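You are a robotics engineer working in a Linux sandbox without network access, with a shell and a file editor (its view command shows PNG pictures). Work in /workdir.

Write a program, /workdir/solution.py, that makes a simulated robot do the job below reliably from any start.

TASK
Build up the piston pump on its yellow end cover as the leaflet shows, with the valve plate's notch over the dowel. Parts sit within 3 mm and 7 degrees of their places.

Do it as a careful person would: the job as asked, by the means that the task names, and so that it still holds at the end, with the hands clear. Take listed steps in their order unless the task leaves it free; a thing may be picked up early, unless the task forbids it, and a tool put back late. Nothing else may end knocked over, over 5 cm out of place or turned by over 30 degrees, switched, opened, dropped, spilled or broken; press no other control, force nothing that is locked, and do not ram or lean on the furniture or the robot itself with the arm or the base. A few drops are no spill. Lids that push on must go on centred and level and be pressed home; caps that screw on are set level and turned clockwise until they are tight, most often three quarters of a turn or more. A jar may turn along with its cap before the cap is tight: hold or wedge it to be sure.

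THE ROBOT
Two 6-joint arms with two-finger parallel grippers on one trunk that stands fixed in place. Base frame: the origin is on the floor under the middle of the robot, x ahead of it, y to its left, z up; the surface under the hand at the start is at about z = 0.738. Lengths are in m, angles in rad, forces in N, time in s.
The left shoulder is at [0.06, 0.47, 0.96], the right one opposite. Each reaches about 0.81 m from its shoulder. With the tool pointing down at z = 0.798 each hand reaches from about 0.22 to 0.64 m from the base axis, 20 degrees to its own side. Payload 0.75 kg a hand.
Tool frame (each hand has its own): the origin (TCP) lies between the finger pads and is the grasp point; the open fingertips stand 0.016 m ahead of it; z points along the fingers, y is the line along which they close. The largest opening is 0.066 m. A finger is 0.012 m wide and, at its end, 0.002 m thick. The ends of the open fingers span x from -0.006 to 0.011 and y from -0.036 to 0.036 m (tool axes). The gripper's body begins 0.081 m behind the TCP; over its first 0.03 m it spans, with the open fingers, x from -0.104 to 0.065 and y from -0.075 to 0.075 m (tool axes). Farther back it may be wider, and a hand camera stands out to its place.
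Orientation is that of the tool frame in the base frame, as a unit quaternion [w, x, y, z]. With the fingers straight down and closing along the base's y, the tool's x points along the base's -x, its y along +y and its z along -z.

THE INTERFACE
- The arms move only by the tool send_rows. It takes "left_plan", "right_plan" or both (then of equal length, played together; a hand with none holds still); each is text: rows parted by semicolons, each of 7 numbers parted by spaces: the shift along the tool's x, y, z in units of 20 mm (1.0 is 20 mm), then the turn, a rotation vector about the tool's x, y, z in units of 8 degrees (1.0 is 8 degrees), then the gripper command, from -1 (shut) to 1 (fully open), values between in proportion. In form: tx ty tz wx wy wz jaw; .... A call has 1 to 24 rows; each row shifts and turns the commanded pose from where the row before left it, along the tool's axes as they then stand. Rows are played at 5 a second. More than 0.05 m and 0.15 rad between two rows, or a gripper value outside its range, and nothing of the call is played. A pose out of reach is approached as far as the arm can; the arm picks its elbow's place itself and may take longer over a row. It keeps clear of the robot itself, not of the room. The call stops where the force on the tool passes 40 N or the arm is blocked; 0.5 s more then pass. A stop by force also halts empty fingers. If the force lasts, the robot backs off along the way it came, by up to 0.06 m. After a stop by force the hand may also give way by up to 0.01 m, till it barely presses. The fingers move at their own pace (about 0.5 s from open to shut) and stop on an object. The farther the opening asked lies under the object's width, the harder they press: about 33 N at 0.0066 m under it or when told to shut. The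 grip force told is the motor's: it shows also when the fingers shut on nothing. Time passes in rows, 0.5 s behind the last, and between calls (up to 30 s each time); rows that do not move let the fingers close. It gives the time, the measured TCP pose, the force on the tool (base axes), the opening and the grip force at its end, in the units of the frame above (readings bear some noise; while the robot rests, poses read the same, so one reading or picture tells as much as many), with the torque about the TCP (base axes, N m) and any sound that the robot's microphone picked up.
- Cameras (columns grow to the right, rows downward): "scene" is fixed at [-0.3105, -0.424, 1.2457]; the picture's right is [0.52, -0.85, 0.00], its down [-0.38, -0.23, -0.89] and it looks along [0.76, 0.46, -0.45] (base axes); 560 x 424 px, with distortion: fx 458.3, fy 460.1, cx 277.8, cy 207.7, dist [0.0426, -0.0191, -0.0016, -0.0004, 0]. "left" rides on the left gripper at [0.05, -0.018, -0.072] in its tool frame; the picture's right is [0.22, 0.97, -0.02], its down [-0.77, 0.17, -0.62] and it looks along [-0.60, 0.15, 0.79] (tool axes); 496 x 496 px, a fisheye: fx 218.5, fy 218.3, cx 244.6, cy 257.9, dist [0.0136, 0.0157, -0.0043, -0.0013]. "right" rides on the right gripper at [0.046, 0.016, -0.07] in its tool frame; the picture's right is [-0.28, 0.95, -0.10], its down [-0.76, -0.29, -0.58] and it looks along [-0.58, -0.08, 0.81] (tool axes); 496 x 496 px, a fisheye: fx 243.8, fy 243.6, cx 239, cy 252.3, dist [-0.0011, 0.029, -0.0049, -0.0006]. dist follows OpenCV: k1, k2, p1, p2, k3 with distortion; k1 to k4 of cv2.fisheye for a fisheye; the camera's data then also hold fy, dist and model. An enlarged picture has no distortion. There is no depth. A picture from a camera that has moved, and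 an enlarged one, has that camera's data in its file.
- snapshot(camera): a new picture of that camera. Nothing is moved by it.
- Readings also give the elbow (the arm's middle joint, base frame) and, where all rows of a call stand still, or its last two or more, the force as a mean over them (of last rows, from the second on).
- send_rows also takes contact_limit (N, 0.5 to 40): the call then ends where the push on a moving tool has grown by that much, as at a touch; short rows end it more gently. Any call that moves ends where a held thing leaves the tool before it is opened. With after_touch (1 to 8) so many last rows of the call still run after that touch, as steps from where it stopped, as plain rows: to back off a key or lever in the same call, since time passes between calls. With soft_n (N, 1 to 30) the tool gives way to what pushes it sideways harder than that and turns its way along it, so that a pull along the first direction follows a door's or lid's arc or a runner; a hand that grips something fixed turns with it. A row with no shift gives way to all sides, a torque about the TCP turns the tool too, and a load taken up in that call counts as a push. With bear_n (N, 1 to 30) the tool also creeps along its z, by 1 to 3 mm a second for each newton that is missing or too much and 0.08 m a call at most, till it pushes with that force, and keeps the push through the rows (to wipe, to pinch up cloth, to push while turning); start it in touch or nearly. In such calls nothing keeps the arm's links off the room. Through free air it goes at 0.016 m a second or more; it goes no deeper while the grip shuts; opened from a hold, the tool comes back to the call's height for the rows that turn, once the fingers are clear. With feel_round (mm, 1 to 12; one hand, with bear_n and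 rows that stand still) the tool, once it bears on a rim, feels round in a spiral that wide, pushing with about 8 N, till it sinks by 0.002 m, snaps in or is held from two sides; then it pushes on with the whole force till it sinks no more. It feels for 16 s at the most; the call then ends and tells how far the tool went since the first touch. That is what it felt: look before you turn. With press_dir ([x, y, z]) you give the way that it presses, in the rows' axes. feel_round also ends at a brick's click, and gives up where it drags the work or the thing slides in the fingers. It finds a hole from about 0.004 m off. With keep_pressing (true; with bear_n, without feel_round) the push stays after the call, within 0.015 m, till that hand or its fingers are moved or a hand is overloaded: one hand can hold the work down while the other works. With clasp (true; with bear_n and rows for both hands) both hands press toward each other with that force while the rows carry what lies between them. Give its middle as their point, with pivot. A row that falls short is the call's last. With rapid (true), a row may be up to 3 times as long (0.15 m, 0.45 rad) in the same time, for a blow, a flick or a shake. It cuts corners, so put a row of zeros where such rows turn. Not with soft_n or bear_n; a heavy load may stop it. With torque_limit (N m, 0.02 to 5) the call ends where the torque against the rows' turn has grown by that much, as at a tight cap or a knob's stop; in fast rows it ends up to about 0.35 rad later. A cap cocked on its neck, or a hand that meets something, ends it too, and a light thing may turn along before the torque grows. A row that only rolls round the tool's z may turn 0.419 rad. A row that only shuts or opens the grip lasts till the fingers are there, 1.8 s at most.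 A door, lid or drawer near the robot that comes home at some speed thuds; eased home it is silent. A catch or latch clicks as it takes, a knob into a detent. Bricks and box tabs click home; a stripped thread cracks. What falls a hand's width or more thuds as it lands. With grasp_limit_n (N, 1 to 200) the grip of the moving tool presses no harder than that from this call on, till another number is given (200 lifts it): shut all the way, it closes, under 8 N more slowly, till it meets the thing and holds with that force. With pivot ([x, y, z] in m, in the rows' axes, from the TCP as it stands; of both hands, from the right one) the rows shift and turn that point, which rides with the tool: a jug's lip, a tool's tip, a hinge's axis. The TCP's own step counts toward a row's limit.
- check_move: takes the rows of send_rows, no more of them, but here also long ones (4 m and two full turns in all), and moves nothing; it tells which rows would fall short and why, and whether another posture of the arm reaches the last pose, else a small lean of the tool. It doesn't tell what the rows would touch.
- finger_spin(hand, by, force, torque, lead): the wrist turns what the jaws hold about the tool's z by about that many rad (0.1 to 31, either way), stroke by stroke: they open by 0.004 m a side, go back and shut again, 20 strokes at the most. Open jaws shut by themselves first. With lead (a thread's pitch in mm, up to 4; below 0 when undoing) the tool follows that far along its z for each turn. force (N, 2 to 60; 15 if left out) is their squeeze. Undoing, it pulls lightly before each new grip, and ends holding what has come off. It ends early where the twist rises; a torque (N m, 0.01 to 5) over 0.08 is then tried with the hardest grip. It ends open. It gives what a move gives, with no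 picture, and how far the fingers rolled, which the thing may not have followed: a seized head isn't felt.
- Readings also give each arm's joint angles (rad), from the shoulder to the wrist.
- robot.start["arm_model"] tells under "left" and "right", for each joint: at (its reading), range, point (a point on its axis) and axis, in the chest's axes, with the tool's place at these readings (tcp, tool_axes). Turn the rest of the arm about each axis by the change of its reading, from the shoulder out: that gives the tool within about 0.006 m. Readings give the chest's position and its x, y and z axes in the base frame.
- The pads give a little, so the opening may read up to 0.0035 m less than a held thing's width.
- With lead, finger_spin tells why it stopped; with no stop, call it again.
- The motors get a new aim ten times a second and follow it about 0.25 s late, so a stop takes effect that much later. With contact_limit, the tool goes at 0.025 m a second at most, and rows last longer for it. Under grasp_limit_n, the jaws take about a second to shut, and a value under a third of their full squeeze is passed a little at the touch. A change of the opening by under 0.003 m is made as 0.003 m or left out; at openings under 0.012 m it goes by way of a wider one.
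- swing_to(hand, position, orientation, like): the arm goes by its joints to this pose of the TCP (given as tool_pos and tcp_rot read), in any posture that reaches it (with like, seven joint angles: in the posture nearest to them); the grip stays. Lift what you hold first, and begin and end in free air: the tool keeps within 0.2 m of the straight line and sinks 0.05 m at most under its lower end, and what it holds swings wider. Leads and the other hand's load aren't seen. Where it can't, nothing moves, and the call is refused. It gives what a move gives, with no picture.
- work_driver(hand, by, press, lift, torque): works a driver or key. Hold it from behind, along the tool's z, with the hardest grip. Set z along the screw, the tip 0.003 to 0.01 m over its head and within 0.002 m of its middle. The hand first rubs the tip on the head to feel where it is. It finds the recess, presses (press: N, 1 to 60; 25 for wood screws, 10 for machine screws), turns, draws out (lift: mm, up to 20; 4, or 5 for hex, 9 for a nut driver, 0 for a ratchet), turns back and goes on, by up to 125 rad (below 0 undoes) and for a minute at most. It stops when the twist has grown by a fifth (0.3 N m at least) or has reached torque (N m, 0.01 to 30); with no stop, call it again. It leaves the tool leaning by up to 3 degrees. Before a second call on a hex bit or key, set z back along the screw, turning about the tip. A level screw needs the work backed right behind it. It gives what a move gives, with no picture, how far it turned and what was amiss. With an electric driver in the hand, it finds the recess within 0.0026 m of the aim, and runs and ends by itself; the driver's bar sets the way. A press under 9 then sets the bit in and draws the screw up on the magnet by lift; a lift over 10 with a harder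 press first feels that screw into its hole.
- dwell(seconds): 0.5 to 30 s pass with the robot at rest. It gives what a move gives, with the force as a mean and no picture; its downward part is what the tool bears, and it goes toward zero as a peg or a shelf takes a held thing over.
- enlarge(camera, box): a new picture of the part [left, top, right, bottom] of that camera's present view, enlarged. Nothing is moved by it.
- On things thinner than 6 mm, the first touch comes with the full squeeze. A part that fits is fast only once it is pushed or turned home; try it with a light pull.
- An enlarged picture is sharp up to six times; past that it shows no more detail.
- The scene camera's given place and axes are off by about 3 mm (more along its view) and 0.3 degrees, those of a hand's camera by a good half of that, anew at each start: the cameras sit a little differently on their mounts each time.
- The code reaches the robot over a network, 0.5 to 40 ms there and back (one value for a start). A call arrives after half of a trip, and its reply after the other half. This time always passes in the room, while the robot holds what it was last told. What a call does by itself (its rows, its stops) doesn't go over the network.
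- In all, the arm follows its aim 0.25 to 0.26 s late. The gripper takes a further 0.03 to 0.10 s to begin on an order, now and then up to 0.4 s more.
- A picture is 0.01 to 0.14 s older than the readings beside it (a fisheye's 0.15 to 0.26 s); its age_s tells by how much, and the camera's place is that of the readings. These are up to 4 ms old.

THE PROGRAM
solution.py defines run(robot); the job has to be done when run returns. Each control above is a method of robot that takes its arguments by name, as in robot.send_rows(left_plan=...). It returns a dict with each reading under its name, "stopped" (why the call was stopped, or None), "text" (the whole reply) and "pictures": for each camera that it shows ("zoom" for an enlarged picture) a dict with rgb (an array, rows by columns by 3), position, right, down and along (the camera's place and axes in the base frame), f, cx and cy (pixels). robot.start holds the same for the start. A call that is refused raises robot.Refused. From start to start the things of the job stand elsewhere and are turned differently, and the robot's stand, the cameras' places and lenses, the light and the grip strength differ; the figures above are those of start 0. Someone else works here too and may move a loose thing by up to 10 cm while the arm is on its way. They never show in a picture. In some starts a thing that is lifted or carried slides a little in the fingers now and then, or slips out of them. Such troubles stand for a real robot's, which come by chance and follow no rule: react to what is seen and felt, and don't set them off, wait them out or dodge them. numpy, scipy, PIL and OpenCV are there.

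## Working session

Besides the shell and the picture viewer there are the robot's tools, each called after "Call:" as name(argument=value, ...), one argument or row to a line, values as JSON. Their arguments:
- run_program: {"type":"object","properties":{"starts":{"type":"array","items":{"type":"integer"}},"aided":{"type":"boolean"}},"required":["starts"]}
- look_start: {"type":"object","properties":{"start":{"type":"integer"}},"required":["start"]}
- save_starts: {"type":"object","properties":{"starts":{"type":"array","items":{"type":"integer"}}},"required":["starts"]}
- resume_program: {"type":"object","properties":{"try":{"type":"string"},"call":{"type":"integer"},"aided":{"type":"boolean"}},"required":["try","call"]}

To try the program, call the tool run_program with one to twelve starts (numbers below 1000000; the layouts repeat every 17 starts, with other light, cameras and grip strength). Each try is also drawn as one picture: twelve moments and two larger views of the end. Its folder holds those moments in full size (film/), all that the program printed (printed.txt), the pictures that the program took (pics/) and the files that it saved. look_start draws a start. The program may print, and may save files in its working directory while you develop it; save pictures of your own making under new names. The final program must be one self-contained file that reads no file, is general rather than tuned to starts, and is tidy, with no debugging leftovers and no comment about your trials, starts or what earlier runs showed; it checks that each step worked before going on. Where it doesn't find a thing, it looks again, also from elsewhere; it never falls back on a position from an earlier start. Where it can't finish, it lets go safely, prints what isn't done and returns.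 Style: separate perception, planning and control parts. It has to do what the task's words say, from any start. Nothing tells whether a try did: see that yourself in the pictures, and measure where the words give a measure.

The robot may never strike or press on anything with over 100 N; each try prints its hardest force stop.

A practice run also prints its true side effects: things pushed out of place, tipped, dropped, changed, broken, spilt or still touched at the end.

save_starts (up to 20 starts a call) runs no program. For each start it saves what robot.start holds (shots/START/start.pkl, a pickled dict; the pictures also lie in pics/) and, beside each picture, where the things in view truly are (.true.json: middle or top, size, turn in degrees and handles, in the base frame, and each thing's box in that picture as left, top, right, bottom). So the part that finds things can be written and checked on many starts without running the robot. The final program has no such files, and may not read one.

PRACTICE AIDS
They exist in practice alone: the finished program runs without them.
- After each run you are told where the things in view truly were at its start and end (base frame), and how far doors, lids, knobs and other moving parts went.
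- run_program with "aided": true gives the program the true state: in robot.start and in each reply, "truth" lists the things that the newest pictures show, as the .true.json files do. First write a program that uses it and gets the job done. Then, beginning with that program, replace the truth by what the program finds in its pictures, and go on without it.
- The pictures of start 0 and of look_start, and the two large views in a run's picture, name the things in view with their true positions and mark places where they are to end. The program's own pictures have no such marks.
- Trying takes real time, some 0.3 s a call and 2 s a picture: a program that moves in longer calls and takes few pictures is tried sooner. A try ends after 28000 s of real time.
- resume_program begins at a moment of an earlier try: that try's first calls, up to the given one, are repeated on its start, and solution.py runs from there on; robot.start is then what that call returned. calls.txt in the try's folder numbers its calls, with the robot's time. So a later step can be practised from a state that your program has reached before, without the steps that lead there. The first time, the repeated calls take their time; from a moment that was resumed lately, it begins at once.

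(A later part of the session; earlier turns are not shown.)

```bash
cd /workdir && cat src/70_job.py src/90_run.py dev/hooks.py dev/resume.py
```

```text
# ------------------------------------------------------------------------------------------------
# The job
# ------------------------------------------------------------------------------------------------

class Scout:
    """Carries the hands' cameras over the bench to find things."""

    ROUNDS = [[(0.37, 0.12), (0.36, 0.35), (0.58, 0.37), (0.57, 0.14)],
              [(0.28, 0.23), (0.47, 0.25), (0.47, 0.48), (0.68, 0.27), (0.6, 0.03), (0.3, 0.03), (0.28, 0.45)]]

    def __init__(self, bench, mover):
        self.bench, self.mover, self.calibration = bench, mover, bench.calibration

    def sight_cover(self, arm, guess, reach):
        """A view and a good fit of the cover, as seen by a hand that may be some degrees off."""
        view = self.bench.view(arm, COVER, guess, reach)
        fit = view and locate(view, COVER, inverse(self.calibration.camera(view.stance)) @ guess, reach,
                              all_yaws(COVER, 4 * DEG), (-0.014, 0.0, 0.014), 4 * DEG)
        return (view, fit) if fit and fit.quality > GOOD_FIT else (None, None)

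    def find_cover(self):
        for place in ((0.43, 0.02), (0.43, -0.04), (0.38, 0.2), (0.38, -0.2), (0.52, 0.12), (0.52, -0.12)):
            arm = self.mover.nearest_arm(place)
            self.mover.look_from(arm, place, 0.33, lean=22 * DEG)
            plane = upright([*arm.camera[:2, 3], self.calibration.table + COVER.height])
            for _, pose in candidates(arm.snapshot(), COVER, inverse(arm.camera) @ plane, 0.25, 4):
                _, fit = self.sight_cover(arm, arm.camera @ pose, 0.015)
                if fit:
                    cover = Thing(COVER, self.bench.pose_of(fit), fitted=True)
                    self.bench.record(cover, fit, COVER.height, stays=0.06)
                    return cover
        raise Failed("the end cover is nowhere to be seen")

    def calibrate(self, cover):
        """Looks at the cover from several sides with each hand, and finds its dowel."""
        dowel = []
        for arm in self.mover.arms.values():
            seen = 0
            for height, spin, lean in ((0.3, 0.3, 35), (0.25, 1.3, 15), (0.23, 2.6, 5),
                                       (0.23, 0.9, 40), (0.2, 0.3, 30)):
                self.mover.look_from(arm, cover.top, height if seen else 0.3, spin, lean * DEG)
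                reach = 0.025 if seen else 0.06
                view, fit = self.sight_cover(arm, cover.pose, reach)
                if fit:
                    self.bench.record(cover, fit, stays=reach)
                    dowel.append(dowel_scores(view, fit.pose))
                    seen += 1
            if seen < 3:
                raise Failed("the end cover cannot be made out")
        cover.pose = cover.pose @ upright((0, 0, 0), np.nanmedian(dowel, axis=0).argmax() * TURN / 4)

    def missing(self):
        return [kind for kind in MOST_DISTINCT_FIRST if self.bench.lacks(kind)]

    def survey(self):
        """Finds the cover, the fixtures and all parts."""
        cover = self.find_cover()
        self.bench.things.append(cover)
        self.calibrate(cover)
        for arm in self.tour(self.ROUNDS[0], ("right", "left"), 0.31, 20 * DEG):
            self.bench.survey(arm)
        self.bench.fixtures = self.bench.chart.fixtures(self.calibration.table, cover.solid)
        self.comb()

    def tour(self, places, hands, height, lean):
        """Stops with each hand over the places on its own side."""
        for hand, (x, y) in itertools.product(hands, places):
            self.mover.look_from(self.mover.arms[hand], (x, -y * SIDE[hand]), height, lean=lean)
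            yield self.mover.arms[hand]

    def comb(self):
        """Looks all over the bench until no part is missing."""
        for places in self.ROUNDS:
            for arm in self.tour(places, ("left", "right"), 0.3, 10 * DEG):
                self.bench.scan(arm, self.missing())
                if not self.missing():
                    return


class Job:
    """Fits the parts one after the other."""

    def __init__(self, robot):
        mounts = {hand: inverse(read_tool(robot.start, hand)) @ camera_pose(robot.start["pictures"][hand])
                  for hand in SIDE}
        self.calibration = Calibration(mounts)
        self.bench = Bench(self.calibration)
        self.pump = Pump(self.bench)
        self.planner = Planner(self.calibration)
        self.mover = Mover(robot, self.bench, self.planner)
        self.scout = Scout(self.bench, self.mover)

    # Picking

    def pick_station(self, thing):
        kind = thing.kind
        rise = 0.034 if kind in (PISTON, SHAFT) else 0.02
        return Station(thing.top, kind.grip_depth, min(2 * kind.radius + 13 * MM, FULL_OPENING),
                       max(rise, kind.grip_depth + 0.012), near(self.bench.solids(thing), thing.top))

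    def pick(self, thing, plan):
        arm, station = self.mover.arms[plan.hand], self.pick_station(thing)
        safe = max(station.rise, self.calibration.table + 0.072 + station.depth - station.top[2])
        for height in sorted({safe, station.depth + 0.012}, reverse=True):
            self.mover.travel(arm, grip_pose(thing.top + height * UP, station.depth, plan.pick_heading, plan.lean))
            arm.set_opening(station.opening)
            arm.settle()
            if not self.bench.observe(arm, thing, 10 * MM):
                raise Lost(thing, thing.top)
        goal = grip_pose(thing.top, station.depth, plan.pick_heading, plan.lean)
        point = apply(inverse(goal), thing.top)
        arm.approach(shifted(goal, (station.depth + 2 * MM) * UP), point, 1.6 * MM)
        if arm.lower(goal, point, 7 * MM) > 3 * MM:
            raise Failed(f"the fingers do not get round the {thing.kind.name}")
        hold = inverse(arm.tool) @ thing.pose
        arm.set_opening(2 * thing.kind.radius - 3 * MM, rows=5)
        arm.set_opening(0.0)
        hold[1, 3] = 0
        arm.held, arm.hold = thing, hold
        self.check_grip(arm)
        arm.lift(station.rise, apply(hold, -thing.kind.height * UP), station.rise)
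        self.check_grip(arm)

    @staticmethod
    def check_grip(arm):
        if not arm.grips:
            raise Failed(f"the {arm.held.kind.name} is not in the fingers")

    # Fitting

    @staticmethod
    def tool_for(arm, seat, heading, keying):
        """The tool pose that puts the held part on the seat, with a heading near the given one."""
        turn = wrap(heading - heading_of(seat @ inverse(arm.hold)))
        if keying:
            turn -= wrap(turn, TURN / keying)
        return seat @ upright((0, 0, 0), turn) @ inverse(arm.hold)

    def check_hold(self, arm):
        arm.settle()
        self.check_grip(arm)
        if not self.bench.observe_held(arm):
            raise Failed(f"the {arm.held.kind.name} cannot be made out in the fingers")

    def insert(self, arm, heading):
        """Lines the held part up and lowers it onto its guide; tells whether it went on."""
        kind, pump = arm.held.kind, self.pump
        entry, hover = pump.entry(kind), pump.hover(kind)

        def seated():
            return self.tool_for(arm, pump.seat(kind), heading, pump.keying(kind))

        aside = (pump.part(COVER).top - pump.seat(kind)[:3, 3]) * [1, 1, 0] - (0.035 + kind.radius) * direction(heading)
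        self.mover.travel(arm, shifted(seated(), (hover + 4 * MM) * UP + aside), 0.7)
        self.check_hold(arm)
        for guide in pump.guides(kind):
            self.bench.observe(arm, guide)
        arm.follow(straight(arm.tool, shifted(seated(), hover * UP)), 0.4)
        self.check_hold(arm)
        goal, foot = seated(), apply(arm.hold, -kind.height * UP)
        arm.approach(shifted(goal, (entry + 2 * MM) * UP), foot, pump.leeway(kind))
        if arm.lower(shifted(goal, (entry - 5 * MM) * UP), foot, 4 * MM) > 1.5 * MM:
            arm.lift(hover - entry, foot, 0.01)
            return False
        arm.lower(shifted(goal, pump.release(kind) * UP), foot, 0.013)
        return True

    def let_go(self, arm, opening, rise):
        thing, arm.held = arm.held, None
        thing.pose, thing.mark = arm.tool @ arm.hold, None
        arm.set_opening(opening, rows=3)
        arm.lift(rise, arm.hold[:3, 3])

    def verify(self, arm, thing, heading):
        """Looks whether a part that was let go on the pump sits in its place."""
        kind, cover = thing.kind, self.pump.part(COVER)
        seat = self.pump.seat(kind)
        thing.pose = upright(seat[:3, 3], yaw_of(thing.pose))
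        spin = wrap(heading - arm.chain.bearing(cover.top)) * -SIDE[arm.hand]
        self.mover.look_from(arm, seat[:3, 3] - 0.05 * direction(heading), 0.26, spin, 30 * DEG)
        self.bench.observe(arm, cover)
        fit = self.bench.measure(arm, kind, thing.pose, 6 * MM, lifts=(0, 5 * MM))
        if fit is None:
            thing.fitted = True
            print('UNVERIFIED', kind.name)
            if kind is PISTON: raise Failed('piston')
            return
        thing.fitted = True
        self.bench.record(thing, fit, COVER.height + kind.seated)

    def fit(self, kind):
        station, keying = self.pump.station(kind), self.pump.keying(kind)
        options = []
        for thing in self.bench.all(kind, False):
            turn = yaw_of(self.pump.seat(kind)) - yaw_of(thing.pose)
            plan = next(self.planner.plans(self.pick_station(thing), station, turn=turn, symmetry=keying), None)
            if plan:
                options.append((plan, thing))
        if not options:
            raise Failed(f"no way to fit the {kind.name}")
        plan, thing = min(options, key=lambda option: option[0].cost)
        arm = self.mover.arms[plan.hand]
        self.pick(thing, plan)
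        if not any(self.insert(arm, plan.place_heading) for _ in range(3)):
            raise Failed(f"the {kind.name} does not go in")
        self.let_go(arm, station.opening, station.depth + 0.012)
        self.verify(arm, thing, plan.place_heading)

    def search(self, kind, place):
        arm = self.mover.nearest_arm(place)
        for back in (0.03, 0.13, -0.08):
            self.mover.look_from(arm, place - back * direction(arm.chain.bearing(place)), 0.27, lean=10 * DEG)
            self.bench.scan(arm, [kind])
            if not self.bench.lacks(kind):
                return
        self.scout.comb()

    def assemble(self):
        troubles = 0
        while (kind := self.pump.next_kind()):
            try:
                self.fit(kind)
            except Failed as trouble:
                print(repr(trouble)[:150])
                troubles += 1
                for arm in self.mover.arms.values():
                    if arm.held:
                        arm.settle()
                        if not arm.grips:
                            trouble = Lost(arm.held, arm.tool[:3, 3])
                            arm.held = None
                if not isinstance(trouble, Lost) or troubles > 8:
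                    raise
                self.bench.things.remove(trouble.thing)
                self.search(kind, trouble.place)


def run(robot):
    job = Job(robot)
    job.scout.survey()
    job.assemble()
    for arm in job.mover.arms.values():
        job.mover.park(arm)


# ---- development hooks ----
import pickle, time, traceback, functools, copy
cv2.setNumThreads(1)
np.set_printoptions(precision=2, suppress=True, linewidth=220)
PICS=[];LOG=[];CALL=[0];TRUTH=[];NOW=[0.];JOB=[None];T0=time.time()
class _Robot:
    def __init__(s,r): s._r=r;s.start=r.start;s.Refused=r.Refused;s.note(r.start)
    def note(s,rep):
        for t in rep.get('truth',[]) or []:
            TRUTH[:]=[o for o in TRUTH if not(o['name']==t['name'] and ('piston' not in t['name'] or 'block' in t['name'] or norm(np.subtract(o['centre'],t['centre']))<.005))]+[t]
    def __getattr__(s,n):
        def f(**k):
            rep=getattr(s._r,n)(**k);CALL[0]+=1;s.note(rep);NOW[0]=rep.get('time',NOW[0])
            for c,p in (rep.get('pictures') or {}).items(): p['call']=CALL[0];p['cam']=c;PICS.append(CALL[0])
            if rep.get('stopped') or 'ound' in rep.get('text','').replace('round',''): say('REPLY',rep.get('stopped'),[l for l in rep['text'].split('\n') if 'ound' in l])
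            return rep
        return f
TRACE=open('trace.txt','w')
def say(*a): print('%4d %6.1f'%(CALL[0],NOW[0]),*a,flush=True,file=TRACE)
def wrapm(cls,name,after=None,before=None):
    old=getattr(cls,name)
    def f(*a,**k):
        if before: before(*a,**k)
        r=old(*a,**k)
        if after: after(r,*a,**k)
        return r
    setattr(cls,name,f)
def _v(r,v,p,st,mount,op,plane):
    v.pic={k:x for k,x in p.items() if k!='rgb'};v.op=op
    LOG.append(dict(t='view',pic=v.pic,hand=st.hand,joints=st.joints,load=st.load,mount=mount,op=op,plane=plane,cam=JOB[0].calibration.camera(st),table=JOB[0].calibration.table))
wrapm(View,'__init__',_v)
wrapm(Job,'__init__',before=lambda j,r:JOB.__setitem__(0,j))
_locate=locate
def locate(view,kind,guess,reach,yaws,lifts=(0.,),tilt=.5*DEG):
    f=_locate(view,kind,guess,reach,yaws,lifts,tilt)
    LOG.append(dict(t='fit',pic=view.pic,kind=kind.name,guess=guess,reach=reach,yaws=yaws,lifts=lifts,tilt=tilt,clear=cv2.imencode('.png',view.clear)[1],pose=f and f.pose,q=f and f.quality,cam=JOB[0].calibration.camera(view.stance)))
    if f: d=to_motion(inverse(guess)@f.pose);say('  fit',view.stance.hand[0],kind.name,'q%.2f'%f.quality,d[:3]/MM,d[3:]/DEG)
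    else: say('  fit',kind.name,None)
    return f
wrapm(Arm,'_send',lambda r,a,*x:LOG.append(dict(t='send',call=CALL[0],hand=a.hand,aim=a.aim,joints=a.joints,tool=a.tool,op=a.opening,terms=a.slack.terms.copy(),load=a.load,ft=a._ft)))
wrapm(Arm,'_read',lambda r,a,rep:setattr(a,'_ft',np.r_[rep[a.hand+'_ft_force'],rep[a.hand+'_ft_torque']]))
wrapm(Arm,'_drive',lambda r,a,path,ways,*x:LOG[-1].update(ways=ways,n=len(path)))
wrapm(Arm,'_best_shift',lambda r,a,*x:setattr(a,'_b',r))
def _st(r,a,g,p,*x,**k):
    LOG[-1].update(miss=a.miss(g,p),turn=to_motion(inverse(g)@a.tool)[3:],b=a._b);say('    step',a.miss(g,p)/MM,LOG[-1]['turn']/DEG,LOG[-1]['ways'][:3],a._b[0]/MM,'%.2f'%(a._b[2]/DEG))
wrapm(Arm,'step',_st)
wrapm(Arm,'follow',lambda r,a,P,*x,**k:say('    follow',P[-1][:3,3]/MM,(a.tool[:3,3]-P[-1][:3,3])/MM))
wrapm(Arm,'set_opening',lambda r,a,o,*x,**k:say('    open %.1f -> %.1f'%(o/MM,a.opening/MM)))
wrapm(Job,'pick',before=lambda j,t,p,*x,**k:say('PICK',t.kind.name,t.top/MM,p.hand,'lean %.0f head %.0f -> %.0f cost %.2f'%(p.lean/DEG,wrap(p.pick_heading)/DEG,wrap(p.place_heading)/DEG,p.cost),'real %.0f cpu %.0f'%(time.time()-T0,time.process_time())))
wrapm(Bench,'record',lambda r,b,t,f,*x,**k:say('  rec',t.kind.name,t.top/MM,'%.1f'%(yaw_of(t.pose)/DEG),'dz %.1f'%((b.pose_of(f)[2,3]-t.top[2])/MM)))
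wrapm(Bench,'observe_held',lambda r,b,a:say('  HELD',a.held.kind.name,r,to_motion(a.hold@inverse(a._h))[3:]/DEG,(a.hold-a._h)[:3,3]/MM),lambda b,a:setattr(a,'_h',a.hold))
wrapm(Job,'insert',lambda r,j,a,*x:say('INSERT',a.held.kind.name,r))
wrapm(Failed,'__init__',lambda r,e,*x:say('TROUBLE',*x))
class _P(pickle.Pickler):
    def persistent_id(s,o):
        if isinstance(o,_Robot): return 'ROBOT'
        if isinstance(o,Kind) or (isinstance(o,type) and globals().get(o.__name__) is o): return [k for k,v in globals().items() if v is o][0]
class _U(pickle.Unpickler):
    def persistent_load(s,n): return globals()[n]
def _ck(j,k): say('CHECKPOINT',k.name);_P(open('ck_%d.pkl'%CALL[0],'wb'),1).dump(j)
wrapm(Job,'fit',before=_ck)
_run=run
def run(robot):
    try: _run(_Robot(robot))
    except BaseException: print(traceback.format_exc()[-300:]);say(traceback.format_exc())
    finally:
        c=JOB[0].calibration
        say('END real %.0f cpu %.0f'%(time.time()-T0,time.process_time()))
        pickle.dump(dict(log=LOG,piccalls=PICS,truth=TRUTH,errors=c.errors,table=c.table,mounts=c.nominal_mounts,things=[(t.kind.name,t.pose,t.fitted) for t in JOB[0].bench.things]),open('log.pkl','wb'))
def _load(robot):
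    global ROBOT
    import base64,zlib,io
    ROBOT=robot;job=JOB[0]=_U(io.BytesIO(zlib.decompress(base64.b64decode(CK)))).load();CALL[0]=CKCALL
    return job
def _run(robot):
    job=_load(robot)
    job.assemble()
```

```bash
cd /workdir && cat src/30_views.py src/35_calibration.py
```

```text
# ------------------------------------------------------------------------------------------------
# Perception: pictures and edge fitting
# ------------------------------------------------------------------------------------------------

def sample(image, pixels):
    """Bilinear samples of an image at a 2-D array of pixel positions; zero outside."""
    return cv2.remap(image, pixels.astype(np.float32), None, cv2.INTER_LINEAR)


def camera_pose(picture):
    u, _, v = np.linalg.svd(np.array([picture["right"], picture["down"], picture["along"]]).T)
    return make_pose(u @ v, picture["position"])


class Lens:
    """Maps points in a camera's frame to pixels."""

    FIELD = 1.08    # the usable angle from the axis
    WIDEST = 1.7    # the same for an enlarged picture, as a tangent

    def __init__(self, picture):
        self.focal = np.array([picture["f"], picture.get("fy", picture["f"])])
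        self.centre = np.array([picture["cx"], picture["cy"]]) - 0.5
        self.fisheye = picture["dist"] if picture.get("model") == "fisheye" else None
        self.size = picture["rgb"].shape[0]

    def project(self, points):
        points = np.asarray(points)
        if self.fisheye is None:
            scale = 1 / np.maximum(points[..., 2], MM)
        else:
            radius = np.hypot(points[..., 0], points[..., 1]) + 1e-12
            angle = np.minimum(np.arctan2(radius, points[..., 2]), 1.6)
            scale = angle * np.polyval([*self.fisheye[::-1], 1], angle**2) / radius
        return points[..., :2] * scale[..., None] * self.focal + self.centre

    def box_round(self, points):
        """The box to enlarge, so that the undistorted picture shows the points and is still sharp."""
        flat = np.clip(points[:, :2] / np.maximum(points[:, 2:], MM), -self.WIDEST, self.WIDEST)
        half = max(np.ptp(flat, axis=0).max() / 2, self.size / 12 / self.focal[0])
        middle = np.clip((flat.min(0) + flat.max(0)) / 2, half - self.WIDEST, self.WIDEST - half)
        corners = [[*(middle + half * np.array(side)), 1] for side in itertools.product((-1, 1), repeat=2)]
        inner = np.sort(self.project(corners), axis=0)[1:3]
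        return [int(round(value)) for value in np.clip(inner, 0, self.size - 1).ravel()]


@dataclass
class Stance:
    """How an arm stood when it took a picture."""

    hand: str
    joints: np.ndarray
    load: float


class View:
    """A hand camera's picture, with a mask of the pixels where nothing is known to hide a plane."""

    def __init__(self, picture, stance, mount, opening, plane):
        self.rgb = np.asarray(picture["rgb"], np.uint8)
        self.lens = Lens(picture)
        self.stance = stance
        self.plane = plane
        self.clear = np.zeros(self.rgb.shape[:2], np.uint8)
        self.clear[3:-3, 3:-3] = 1
        if self.lens.fisheye is not None:
            rows, columns = np.indices(self.clear.shape)
            radius = np.hypot(columns - self.lens.centre[0], rows - self.lens.centre[1])
            self.clear[radius > Lens.FIELD * self.lens.focal[0]] = 0
        for side in (-1, 1):
            sections = [apply(inverse(mount), finger_section(back, opening, side))
                        for back in np.linspace(-0.001, 0.075, 13)]
            for near, far in zip(sections, sections[1:]):
                self.hide(np.vstack([near, far]), margin=0.008)

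    def hide(self, points, margin=0.003):
        """Masks a convex body, given by points in the camera's frame, with a margin in rad."""
        heights = apply(inverse(self.plane), points)[:, 2:]
        if heights.max() > 1.5 * MM:
            pixels = self.lens.project(points - np.minimum(heights, 0) * self.plane[:3, 2])
            hull = cv2.convexHull(np.clip(pixels, -2e4, 2e4).astype(np.int32))
            cv2.fillConvexPoly(self.clear, hull, 0)
            cv2.polylines(self.clear, [hull], True, 0, int(2 * margin * self.lens.focal[0]) + 1)

    def hide_cylinder(self, top, radius, height):
        self.hide(apply(top, cylinder_points(radius, height)))

    def shows(self, points):
        return sample(self.clear, self.lens.project(points)[None])[0] > 0

    def flatten(self, plane, half, step):
        """The picture and its mask, drawn onto a square of the plane (a pose in the camera's frame)."""
        count = int(round(half / step))
        ticks = np.arange(-count, count + 1) * step
        points = (plane[:3, 3] + ticks[None, :, None] * plane[:3, 0]
                  + ticks[:, None, None] * plane[:3, 1])
        pixels = self.lens.project(points)
        image = self.rgb.astype(np.float32)
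        shrink = step * self.lens.focal[0] / norm(plane[:3, 3])
        if shrink > 1.3:
            image = cv2.GaussianBlur(image, (0, 0), 0.4 * shrink)
        return sample(image, pixels), sample(self.clear, pixels)


def gradients(image, blur):
    smooth = cv2.GaussianBlur(image.astype(np.float32), (0, 0), blur)
    return cv2.Scharr(smooth, -1, 1, 0) / 32, cv2.Scharr(smooth, -1, 0, 1) / 32


def edge_field(image, clear):
    """Each pixel's edge direction as a doubled angle, of length one where the edge is distinct."""
    gx, gy = gradients(image, 0.6)
    add = np.ones((1, 3), np.float32)
    xx, yy, xy = (cv2.transform(product, add) for product in (gx * gx, gy * gy, gx * gy))
    weight = clear / (xx + yy + 40)
    return cv2.merge([(xx - yy) * weight, 2 * xy * weight])


def edge_template(kind, yaw, eye, step):
    """The edge field that a part would leave on the plane of its top, seen from the eye."""
    turned = kind.edges_from(eye @ rot_z(yaw))[:, :3] @ rot_z(yaw).T
    flat = eye[:2] + (turned[:, :2] - eye[:2]) * (eye[2] / (eye[2] - turned[:, 2:]))
    angle = 2 * (np.arctan2(kind.edges[:, 4], kind.edges[:, 3]) + yaw) + np.pi
    reach = int(kind.radius / step) + 3
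    cells = np.clip(np.round(flat / step).astype(int) + reach, 0, 2 * reach)
    template = np.zeros((2 * reach + 1, 2 * reach + 1, 2), np.float32)
    np.add.at(template, (cells[:, 1], cells[:, 0]), np.column_stack([np.cos(angle), np.sin(angle)]))
    return cv2.GaussianBlur(template, (0, 0), 0.6) / len(angle)


def match_scores(field, kind, yaws, eye, step):
    """For each cell of an edge field, how well the part fits there and at which of the yaws."""
    templates = [edge_template(kind, yaw, eye, step) for yaw in yaws]
    reach = len(templates[0]) // 2
    padded = cv2.copyMakeBorder(field, reach, reach, reach, reach, cv2.BORDER_CONSTANT)
    scores = np.array([cv2.matchTemplate(padded, t, cv2.TM_CCORR) for t in templates])
    return scores.max(0), np.asarray(yaws)[scores.argmax(0)]


def peaks(scores, count, spacing):
    """The best cells (row, column) of a score map, no two nearer than the spacing."""
    scores = scores.copy()
    for _ in range(count):
        row, column = np.unravel_index(scores.argmax(), scores.shape)
        yield row, column
        cv2.circle(scores, (int(column), int(row)), int(spacing), -1, -1)


def all_yaws(kind, spacing):
    if not kind.symmetry:
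        return [0.0]
    period = TURN / kind.symmetry
    return wrap(np.linspace(0, period, int(np.ceil(period / spacing)), endpoint=False), period)


def search(view, kind, guess, reach, yaws):
    """The likeliest pose of a part in the plane of the guess, within that reach of it."""
    step = kind.radius / 28
    field = edge_field(*view.flatten(guess, kind.radius + reach, step))
    scores, best_yaw = match_scores(field, kind, yaws, inverse(guess)[:3, 3], step)
    offsets = (np.dstack(np.indices(scores.shape)[::-1]) - len(scores) // 2) * step
    scores[norm(offsets, axis=2) > reach] = -1
    cell = np.unravel_index(scores.argmax(), scores.shape)
    return guess @ upright([*offsets[cell], 0], best_yaw[cell])


def candidates(view, kind, plane, half, count):
    """Scores and poses of the places in a square of a plane that look most like a part's top."""
    step = max(kind.radius / 24, norm(plane[:3, 3]) / 300)
    image, clear = view.flatten(plane, half + kind.radius, step)
    scores, yaws = match_scores(edge_field(image, clear), kind, all_yaws(kind, (20 if kind is VALVE else 7) * DEG),
                                inverse(plane)[:3, 3], step)
    face = cylinder_points((kind.radius + kind.hole) / 2, 0, 1)[:, :2] / step
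    for row, column in peaks(scores, count, kind.radius / step):
        own, around = np.median(sample(image, np.array([face, 3 * face]) + [column, row]), axis=1)
        hollow = not kind.hole and own.sum() < 0.4 * around.sum()
        offset = (np.array([column, row]) - len(scores) // 2) * step
        if kind.tint * (own[0] - own[2]) >= 0 and not hollow and norm(offset) < half:
            yield scores[row, column], plane @ upright([*offset, 0], yaws[row, column])


@dataclass
class Fit:
    """A part's pose in a camera's frame.

    The edges' misfit after a small motion in the part's own axes is weights @ motion + misfit.
    """

    pose: np.ndarray
    weights: np.ndarray
    misfit: np.ndarray
    quality: float
    stance: Stance

    def residual(self, pose):
        return self.weights @ to_motion(inverse(self.pose) @ pose) + self.misfit

    def blend(self, guess, spread):
        """The pose that agrees best with the edges and with a guess of that spread."""
        rows = np.vstack([self.weights, np.diag(1 / np.asarray(spread))])
        wanted = np.concatenate([-self.residual(guess), np.zeros(6)])
        return guess @ to_pose(np.linalg.lstsq(rows, wanted, rcond=None)[0])


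def spread_of(level, height, tilt, yaw):
    return np.array([level, level, height, tilt, tilt, yaw])


def project_edges(lens, edges, pose):
    """Pixels and normals of edge samples, and their shift along these per motion of the part."""
    points, tangents = apply(pose, edges[:, :3]), edges[:, 3:6] @ pose[:3, :3].T
    flat = points[:, :2] / points[:, 2:]
    along = (tangents[:, :2] - flat * tangents[:, 2:]) * lens.focal
    normals = along[:, ::-1] * [1, -1] / norm(along, axis=1, keepdims=True)
    scaled = normals * lens.focal
    slope = (np.column_stack([scaled, -(scaled * flat).sum(1)]) / points[:, 2:]) @ pose[:3, :3]
    return lens.project(points), normals, np.hstack([slope, np.cross(edges[:, :3], slope)])


def find_edges(slopes, pixels, normals, polarity, reach):
    """For each sample, the distance to the best edge along its normal, and whether there is one."""
    steps = np.arange(-np.ceil(reach.max()) - 1, np.ceil(reach.max()) + 1.1, 0.5)
    probes = pixels[:, None] + steps[None, :, None] * normals[:, None]
    gx, gy = (sample(slope, probes) for slope in slopes)
    across = gx * normals[:, None, :1] + gy * normals[:, None, 1:]
    strength = norm(across, axis=2)
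    usable = ((strength**2 > 0.8 * (gx**2 + gy**2).sum(2)) & (strength > 1.8)
              & (across.sum(2) * polarity[:, None] >= 0) & (abs(steps) <= reach))
    crest = (strength >= np.roll(strength, 1, 1)) & (strength > np.roll(strength, -1, 1))
    score = usable * crest * np.sqrt(strength) * np.exp(-0.7 * (steps / reach)**2)
    best, rows = np.clip(score.argmax(1), 2, len(steps) - 3), np.arange(len(pixels))
    before, at, after = (strength[rows, best + i] for i in (-2, 0, 2))
    fine = np.clip(0.5 * (before - after) / np.minimum(before - 2 * at + after, -1e-3), -0.7, 0.7)
    return steps[best] + fine, score.max(1) > 0


def fit_edges(view, kind, guess, spread):
    """Refines a part's pose in an enlarged picture; None if too little of it shows."""
    slopes = gradients(view.rgb, 0.8)
    pixel = norm(guess[:3, 3]) / view.lens.focal[0]
    tolerance = max(1.0, 0.16 * MM / pixel)
    widest = max((0.3 * MM + kind.radius / 18) / pixel, 2 * tolerance)
    pose = guess
    for reach in np.geomspace(widest, 2 * tolerance, 7):
        edges = kind.edges_from(inverse(pose)[:3, 3])
        shown = view.shows(apply(pose, edges[:, :3]))
        if shown.mean() < 0.25:
            return None
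        edges = edges[shown]
        pixels, normals, jacobian = project_edges(view.lens, edges, pose)
        bevel = np.cross(edges[:, 3:6], UP) * edges[:, 8:] - abs(edges[:, 8:]) * UP
        half = (jacobian[:, :3] * bevel).sum(1) / 2
        across, found = find_edges(slopes, pixels + half[:, None] * normals, normals, edges[:, 6],
                                   reach + abs(half[:, None]))
        motion, drift = np.zeros(6), to_motion(inverse(guess) @ pose)
        for _ in range(4):
            offset = across - abs(half) * np.sign(across - jacobian @ motion)
            weight = found / (1 + (4 * (offset - jacobian @ motion) / reach)**2) / tolerance**2
            information = (jacobian.T * weight) @ jacobian
            motion = np.linalg.solve(information + np.diag(spread**-2.0),
                                     jacobian.T @ (weight * offset) - drift / spread**2)
        pose = pose @ to_pose(motion)
    rest = offset - jacobian @ motion
    good = found & (abs(rest) < tolerance + kind.radius / 250 / pixel)
    shares = [good[kind.groups[shown] == group].mean() for group in range(len(kind.curves))
              if (kind.groups[shown] == group).sum() >= 6]
    values, axes = np.linalg.eigh(information + 1e-6 * np.eye(6))
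    weights = (axes * np.sqrt(values)).T
    misfit = -np.linalg.solve(weights.T, jacobian.T @ (weight * rest))
    # An edge seen a little too wide or narrow all round reads as a change of distance.
    blur = weights[:, :3] @ inverse(pose)[:3, 3] * (0.03 * MM + 0.15 * pixel) / kind.radius
    soften = np.linalg.inv(np.linalg.cholesky(np.eye(6) + np.outer(blur, blur)))
    quality = (good.mean() + min(shares, default=0)) / 2 * min(1.0, 0.6 + shown.mean())
    return Fit(pose, soften @ weights, soften @ misfit, quality, view.stance)


def locate(view, kind, guess, reach, yaws, lifts=(0.0,), tilt=0.5 * DEG):
    """The best fit of a part near a guess, tried at each of the lifts along the line of sight, or None."""
    spread, eye = spread_of(3 * MM, 5 * MM, tilt, 0.1), inverse(guess)[:3, 3]
    fits = [fit_edges(view, kind, search(view, kind, guess @ upright(lift * eye / eye[2]), reach, yaws), spread)
            for lift in lifts]
    return max(filter(None, fits), key=lambda fit: fit.quality, default=None)


def dowel_scores(view, cover):
    """How sharply something stands out at each of the four places where the dowel may be."""
    scores = np.full(4, np.nan)
    for quarter in range(4):
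        plane = cover @ upright(rot_z(quarter * TURN / 4) @ DOWEL)
        image, clear = view.flatten(plane, 5 * MM, 0.4 * MM)
        if clear.all():
            grey = np.log(image.mean(2) + 30)
            detail = cv2.GaussianBlur(grey, (0, 0), 0.8) - cv2.GaussianBlur(grey, (0, 0), 2.0)
            scores[quarter] = abs(detail[6:-6, 6:-6]).mean()
    return scores


# ------------------------------------------------------------------------------------------------
# Perception: where the hands truly are
# ------------------------------------------------------------------------------------------------

@dataclass(eq=False)
class Landmark:
    """An upright part for as long as it stands in one place."""

    state: np.ndarray   # x, y, z, yaw
    level: float = None   # height of its top over the table, where that is known

    @property
    def pose(self):
        return upright(self.state[:3], self.state[3])


class Calibration:
    """Adjusts the arms' errors, the table's height and the landmarks to all sightings at once."""

    OFFSET, YIELD, MOUNT, BASE = (slice(6 * i, 6 * i + 6) for i in range(4))
    ARM_SPREAD = np.concatenate([np.array([1.2, 0.7, 0.7, 2.5, 2.5, 2.5]) * DEG,
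                                 np.array([0.01, 0.1, 0.15, 0.6, 0.6, 0.6]) * DEG,
                                 [0.9 * MM] * 3, [0.2 * DEG] * 3, [3 * MM] * 3, [0.3 * DEG] * 3])
    CAMERA_NOISE = np.array([0.5 * MM] * 3 + [0.14 * DEG] * 3)
    USUAL_TABLE = 0.738
    ARMS = {"left": slice(0, 24), "right": slice(24, 48)}
    TABLE = 48

    def __init__(self, mounts):
        self.nominal_mounts = mounts
        self.errors = {hand: np.zeros(24) for hand in SIDE}
        self.table = self.USUAL_TABLE
        self.landmarks = []
        self.sightings = []

    def base(self, hand):
        shoulder = upright(CHAINS[hand].shoulder)
        return shoulder @ to_pose(self.errors[hand][self.BASE]) @ inverse(shoulder)

    def mount(self, hand):
        return self.nominal_mounts[hand] @ to_pose(self.errors[hand][self.MOUNT])

    def _joint_errors(self, hand, joints, load):
        errors = self.errors[hand]
        return errors[self.OFFSET] + errors[self.YIELD] * CHAINS[hand].weight_torques(joints, load)

    def tool(self, stance):
        """The tool's true pose."""
        joints = stance.joints + self._joint_errors(stance.hand, stance.joints, stance.load)
        return self.base(stance.hand) @ CHAINS[stance.hand].forward(joints)

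    def camera(self, stance):
        return self.tool(stance) @ self.mount(stance.hand)

    def joints(self, hand, tool, load=0.0):
        """The joint readings at which the tool truly has that pose."""
        joints = CHAINS[hand].solve(inverse(self.base(hand)) @ tool)
        return joints - self._joint_errors(hand, joints, load)

    def add(self, fit, landmark):
        if landmark not in self.landmarks:
            self.landmarks.append(landmark)
        noise = fit.weights @ adjoint(inverse(fit.pose)) * self.CAMERA_NOISE
        soften = np.linalg.inv(np.linalg.cholesky(np.eye(6) + noise @ noise.T))
        self.sightings.append((fit, soften, landmark))
        for _ in range(8):
            if self._improve() < 1e-3:
                break

    def _camera_jacobian(self, stance, camera):
        chain = CHAINS[stance.hand]
        screws = chain.screws(stance.joints + self.errors[stance.hand][self.OFFSET])
        return np.hstack([screws, screws * chain.weight_torques(stance.joints, stance.load),
                          adjoint(camera), adjoint(upright(chain.shoulder))])

    def _improve(self):
        """One robust Gauss-Newton step; returns its size."""
        places = {mark: self.TABLE + 1 + 4 * i + np.arange(4) for i, mark in enumerate(self.landmarks)}
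        spread = np.concatenate([self.ARM_SPREAD, self.ARM_SPREAD, [0.012],
                                 *[[0.05, 0.05, 0.02, 0.1]] * len(places)])
        normal = np.diag(spread**-2.0)
        gradient = normal @ np.concatenate([self.errors["left"], self.errors["right"],
                                            [self.table - self.USUAL_TABLE], np.zeros(4 * len(places))])

        def include(columns, jacobian, residual):
            weight = 1 / (1 + residual @ residual / 12)
            normal[np.ix_(columns, columns)] += weight * jacobian.T @ jacobian
            gradient[columns] += weight * jacobian.T @ residual

        for mark, columns in places.items():
            if mark.level is not None:
                gap = mark.state[2:3] - self.table - mark.level
                include([self.TABLE, columns[2]], np.array([[-1, 1]]) / (0.4 * MM), gap / (0.4 * MM))
        cameras = {}
        for fit, soften, mark in self.sightings:
            key = fit.stance.joints.tobytes()
            if key not in cameras:
                camera = self.camera(fit.stance)
                cameras[key] = inverse(camera), self._camera_jacobian(fit.stance, camera)
            to_camera, camera_jacobian = cameras[key]
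            pose = mark.pose
            own = np.zeros((6, 4))
            own[:3, :3], own[5, 3] = pose[:3, :3].T, 1
            jacobian = np.hstack([-adjoint(inverse(pose)) @ camera_jacobian, own])
            include(np.r_[self.ARMS[fit.stance.hand], places[mark]], soften @ fit.weights @ jacobian,
                    soften @ fit.residual(to_camera @ pose))
        step = -np.linalg.solve(normal, gradient)
        for hand, columns in self.ARMS.items():
            self.errors[hand] += step[columns]
        self.table += step[self.TABLE]
        for mark, columns in places.items():
            mark.state += step[columns]
        return abs(step[:self.TABLE]).max()
```

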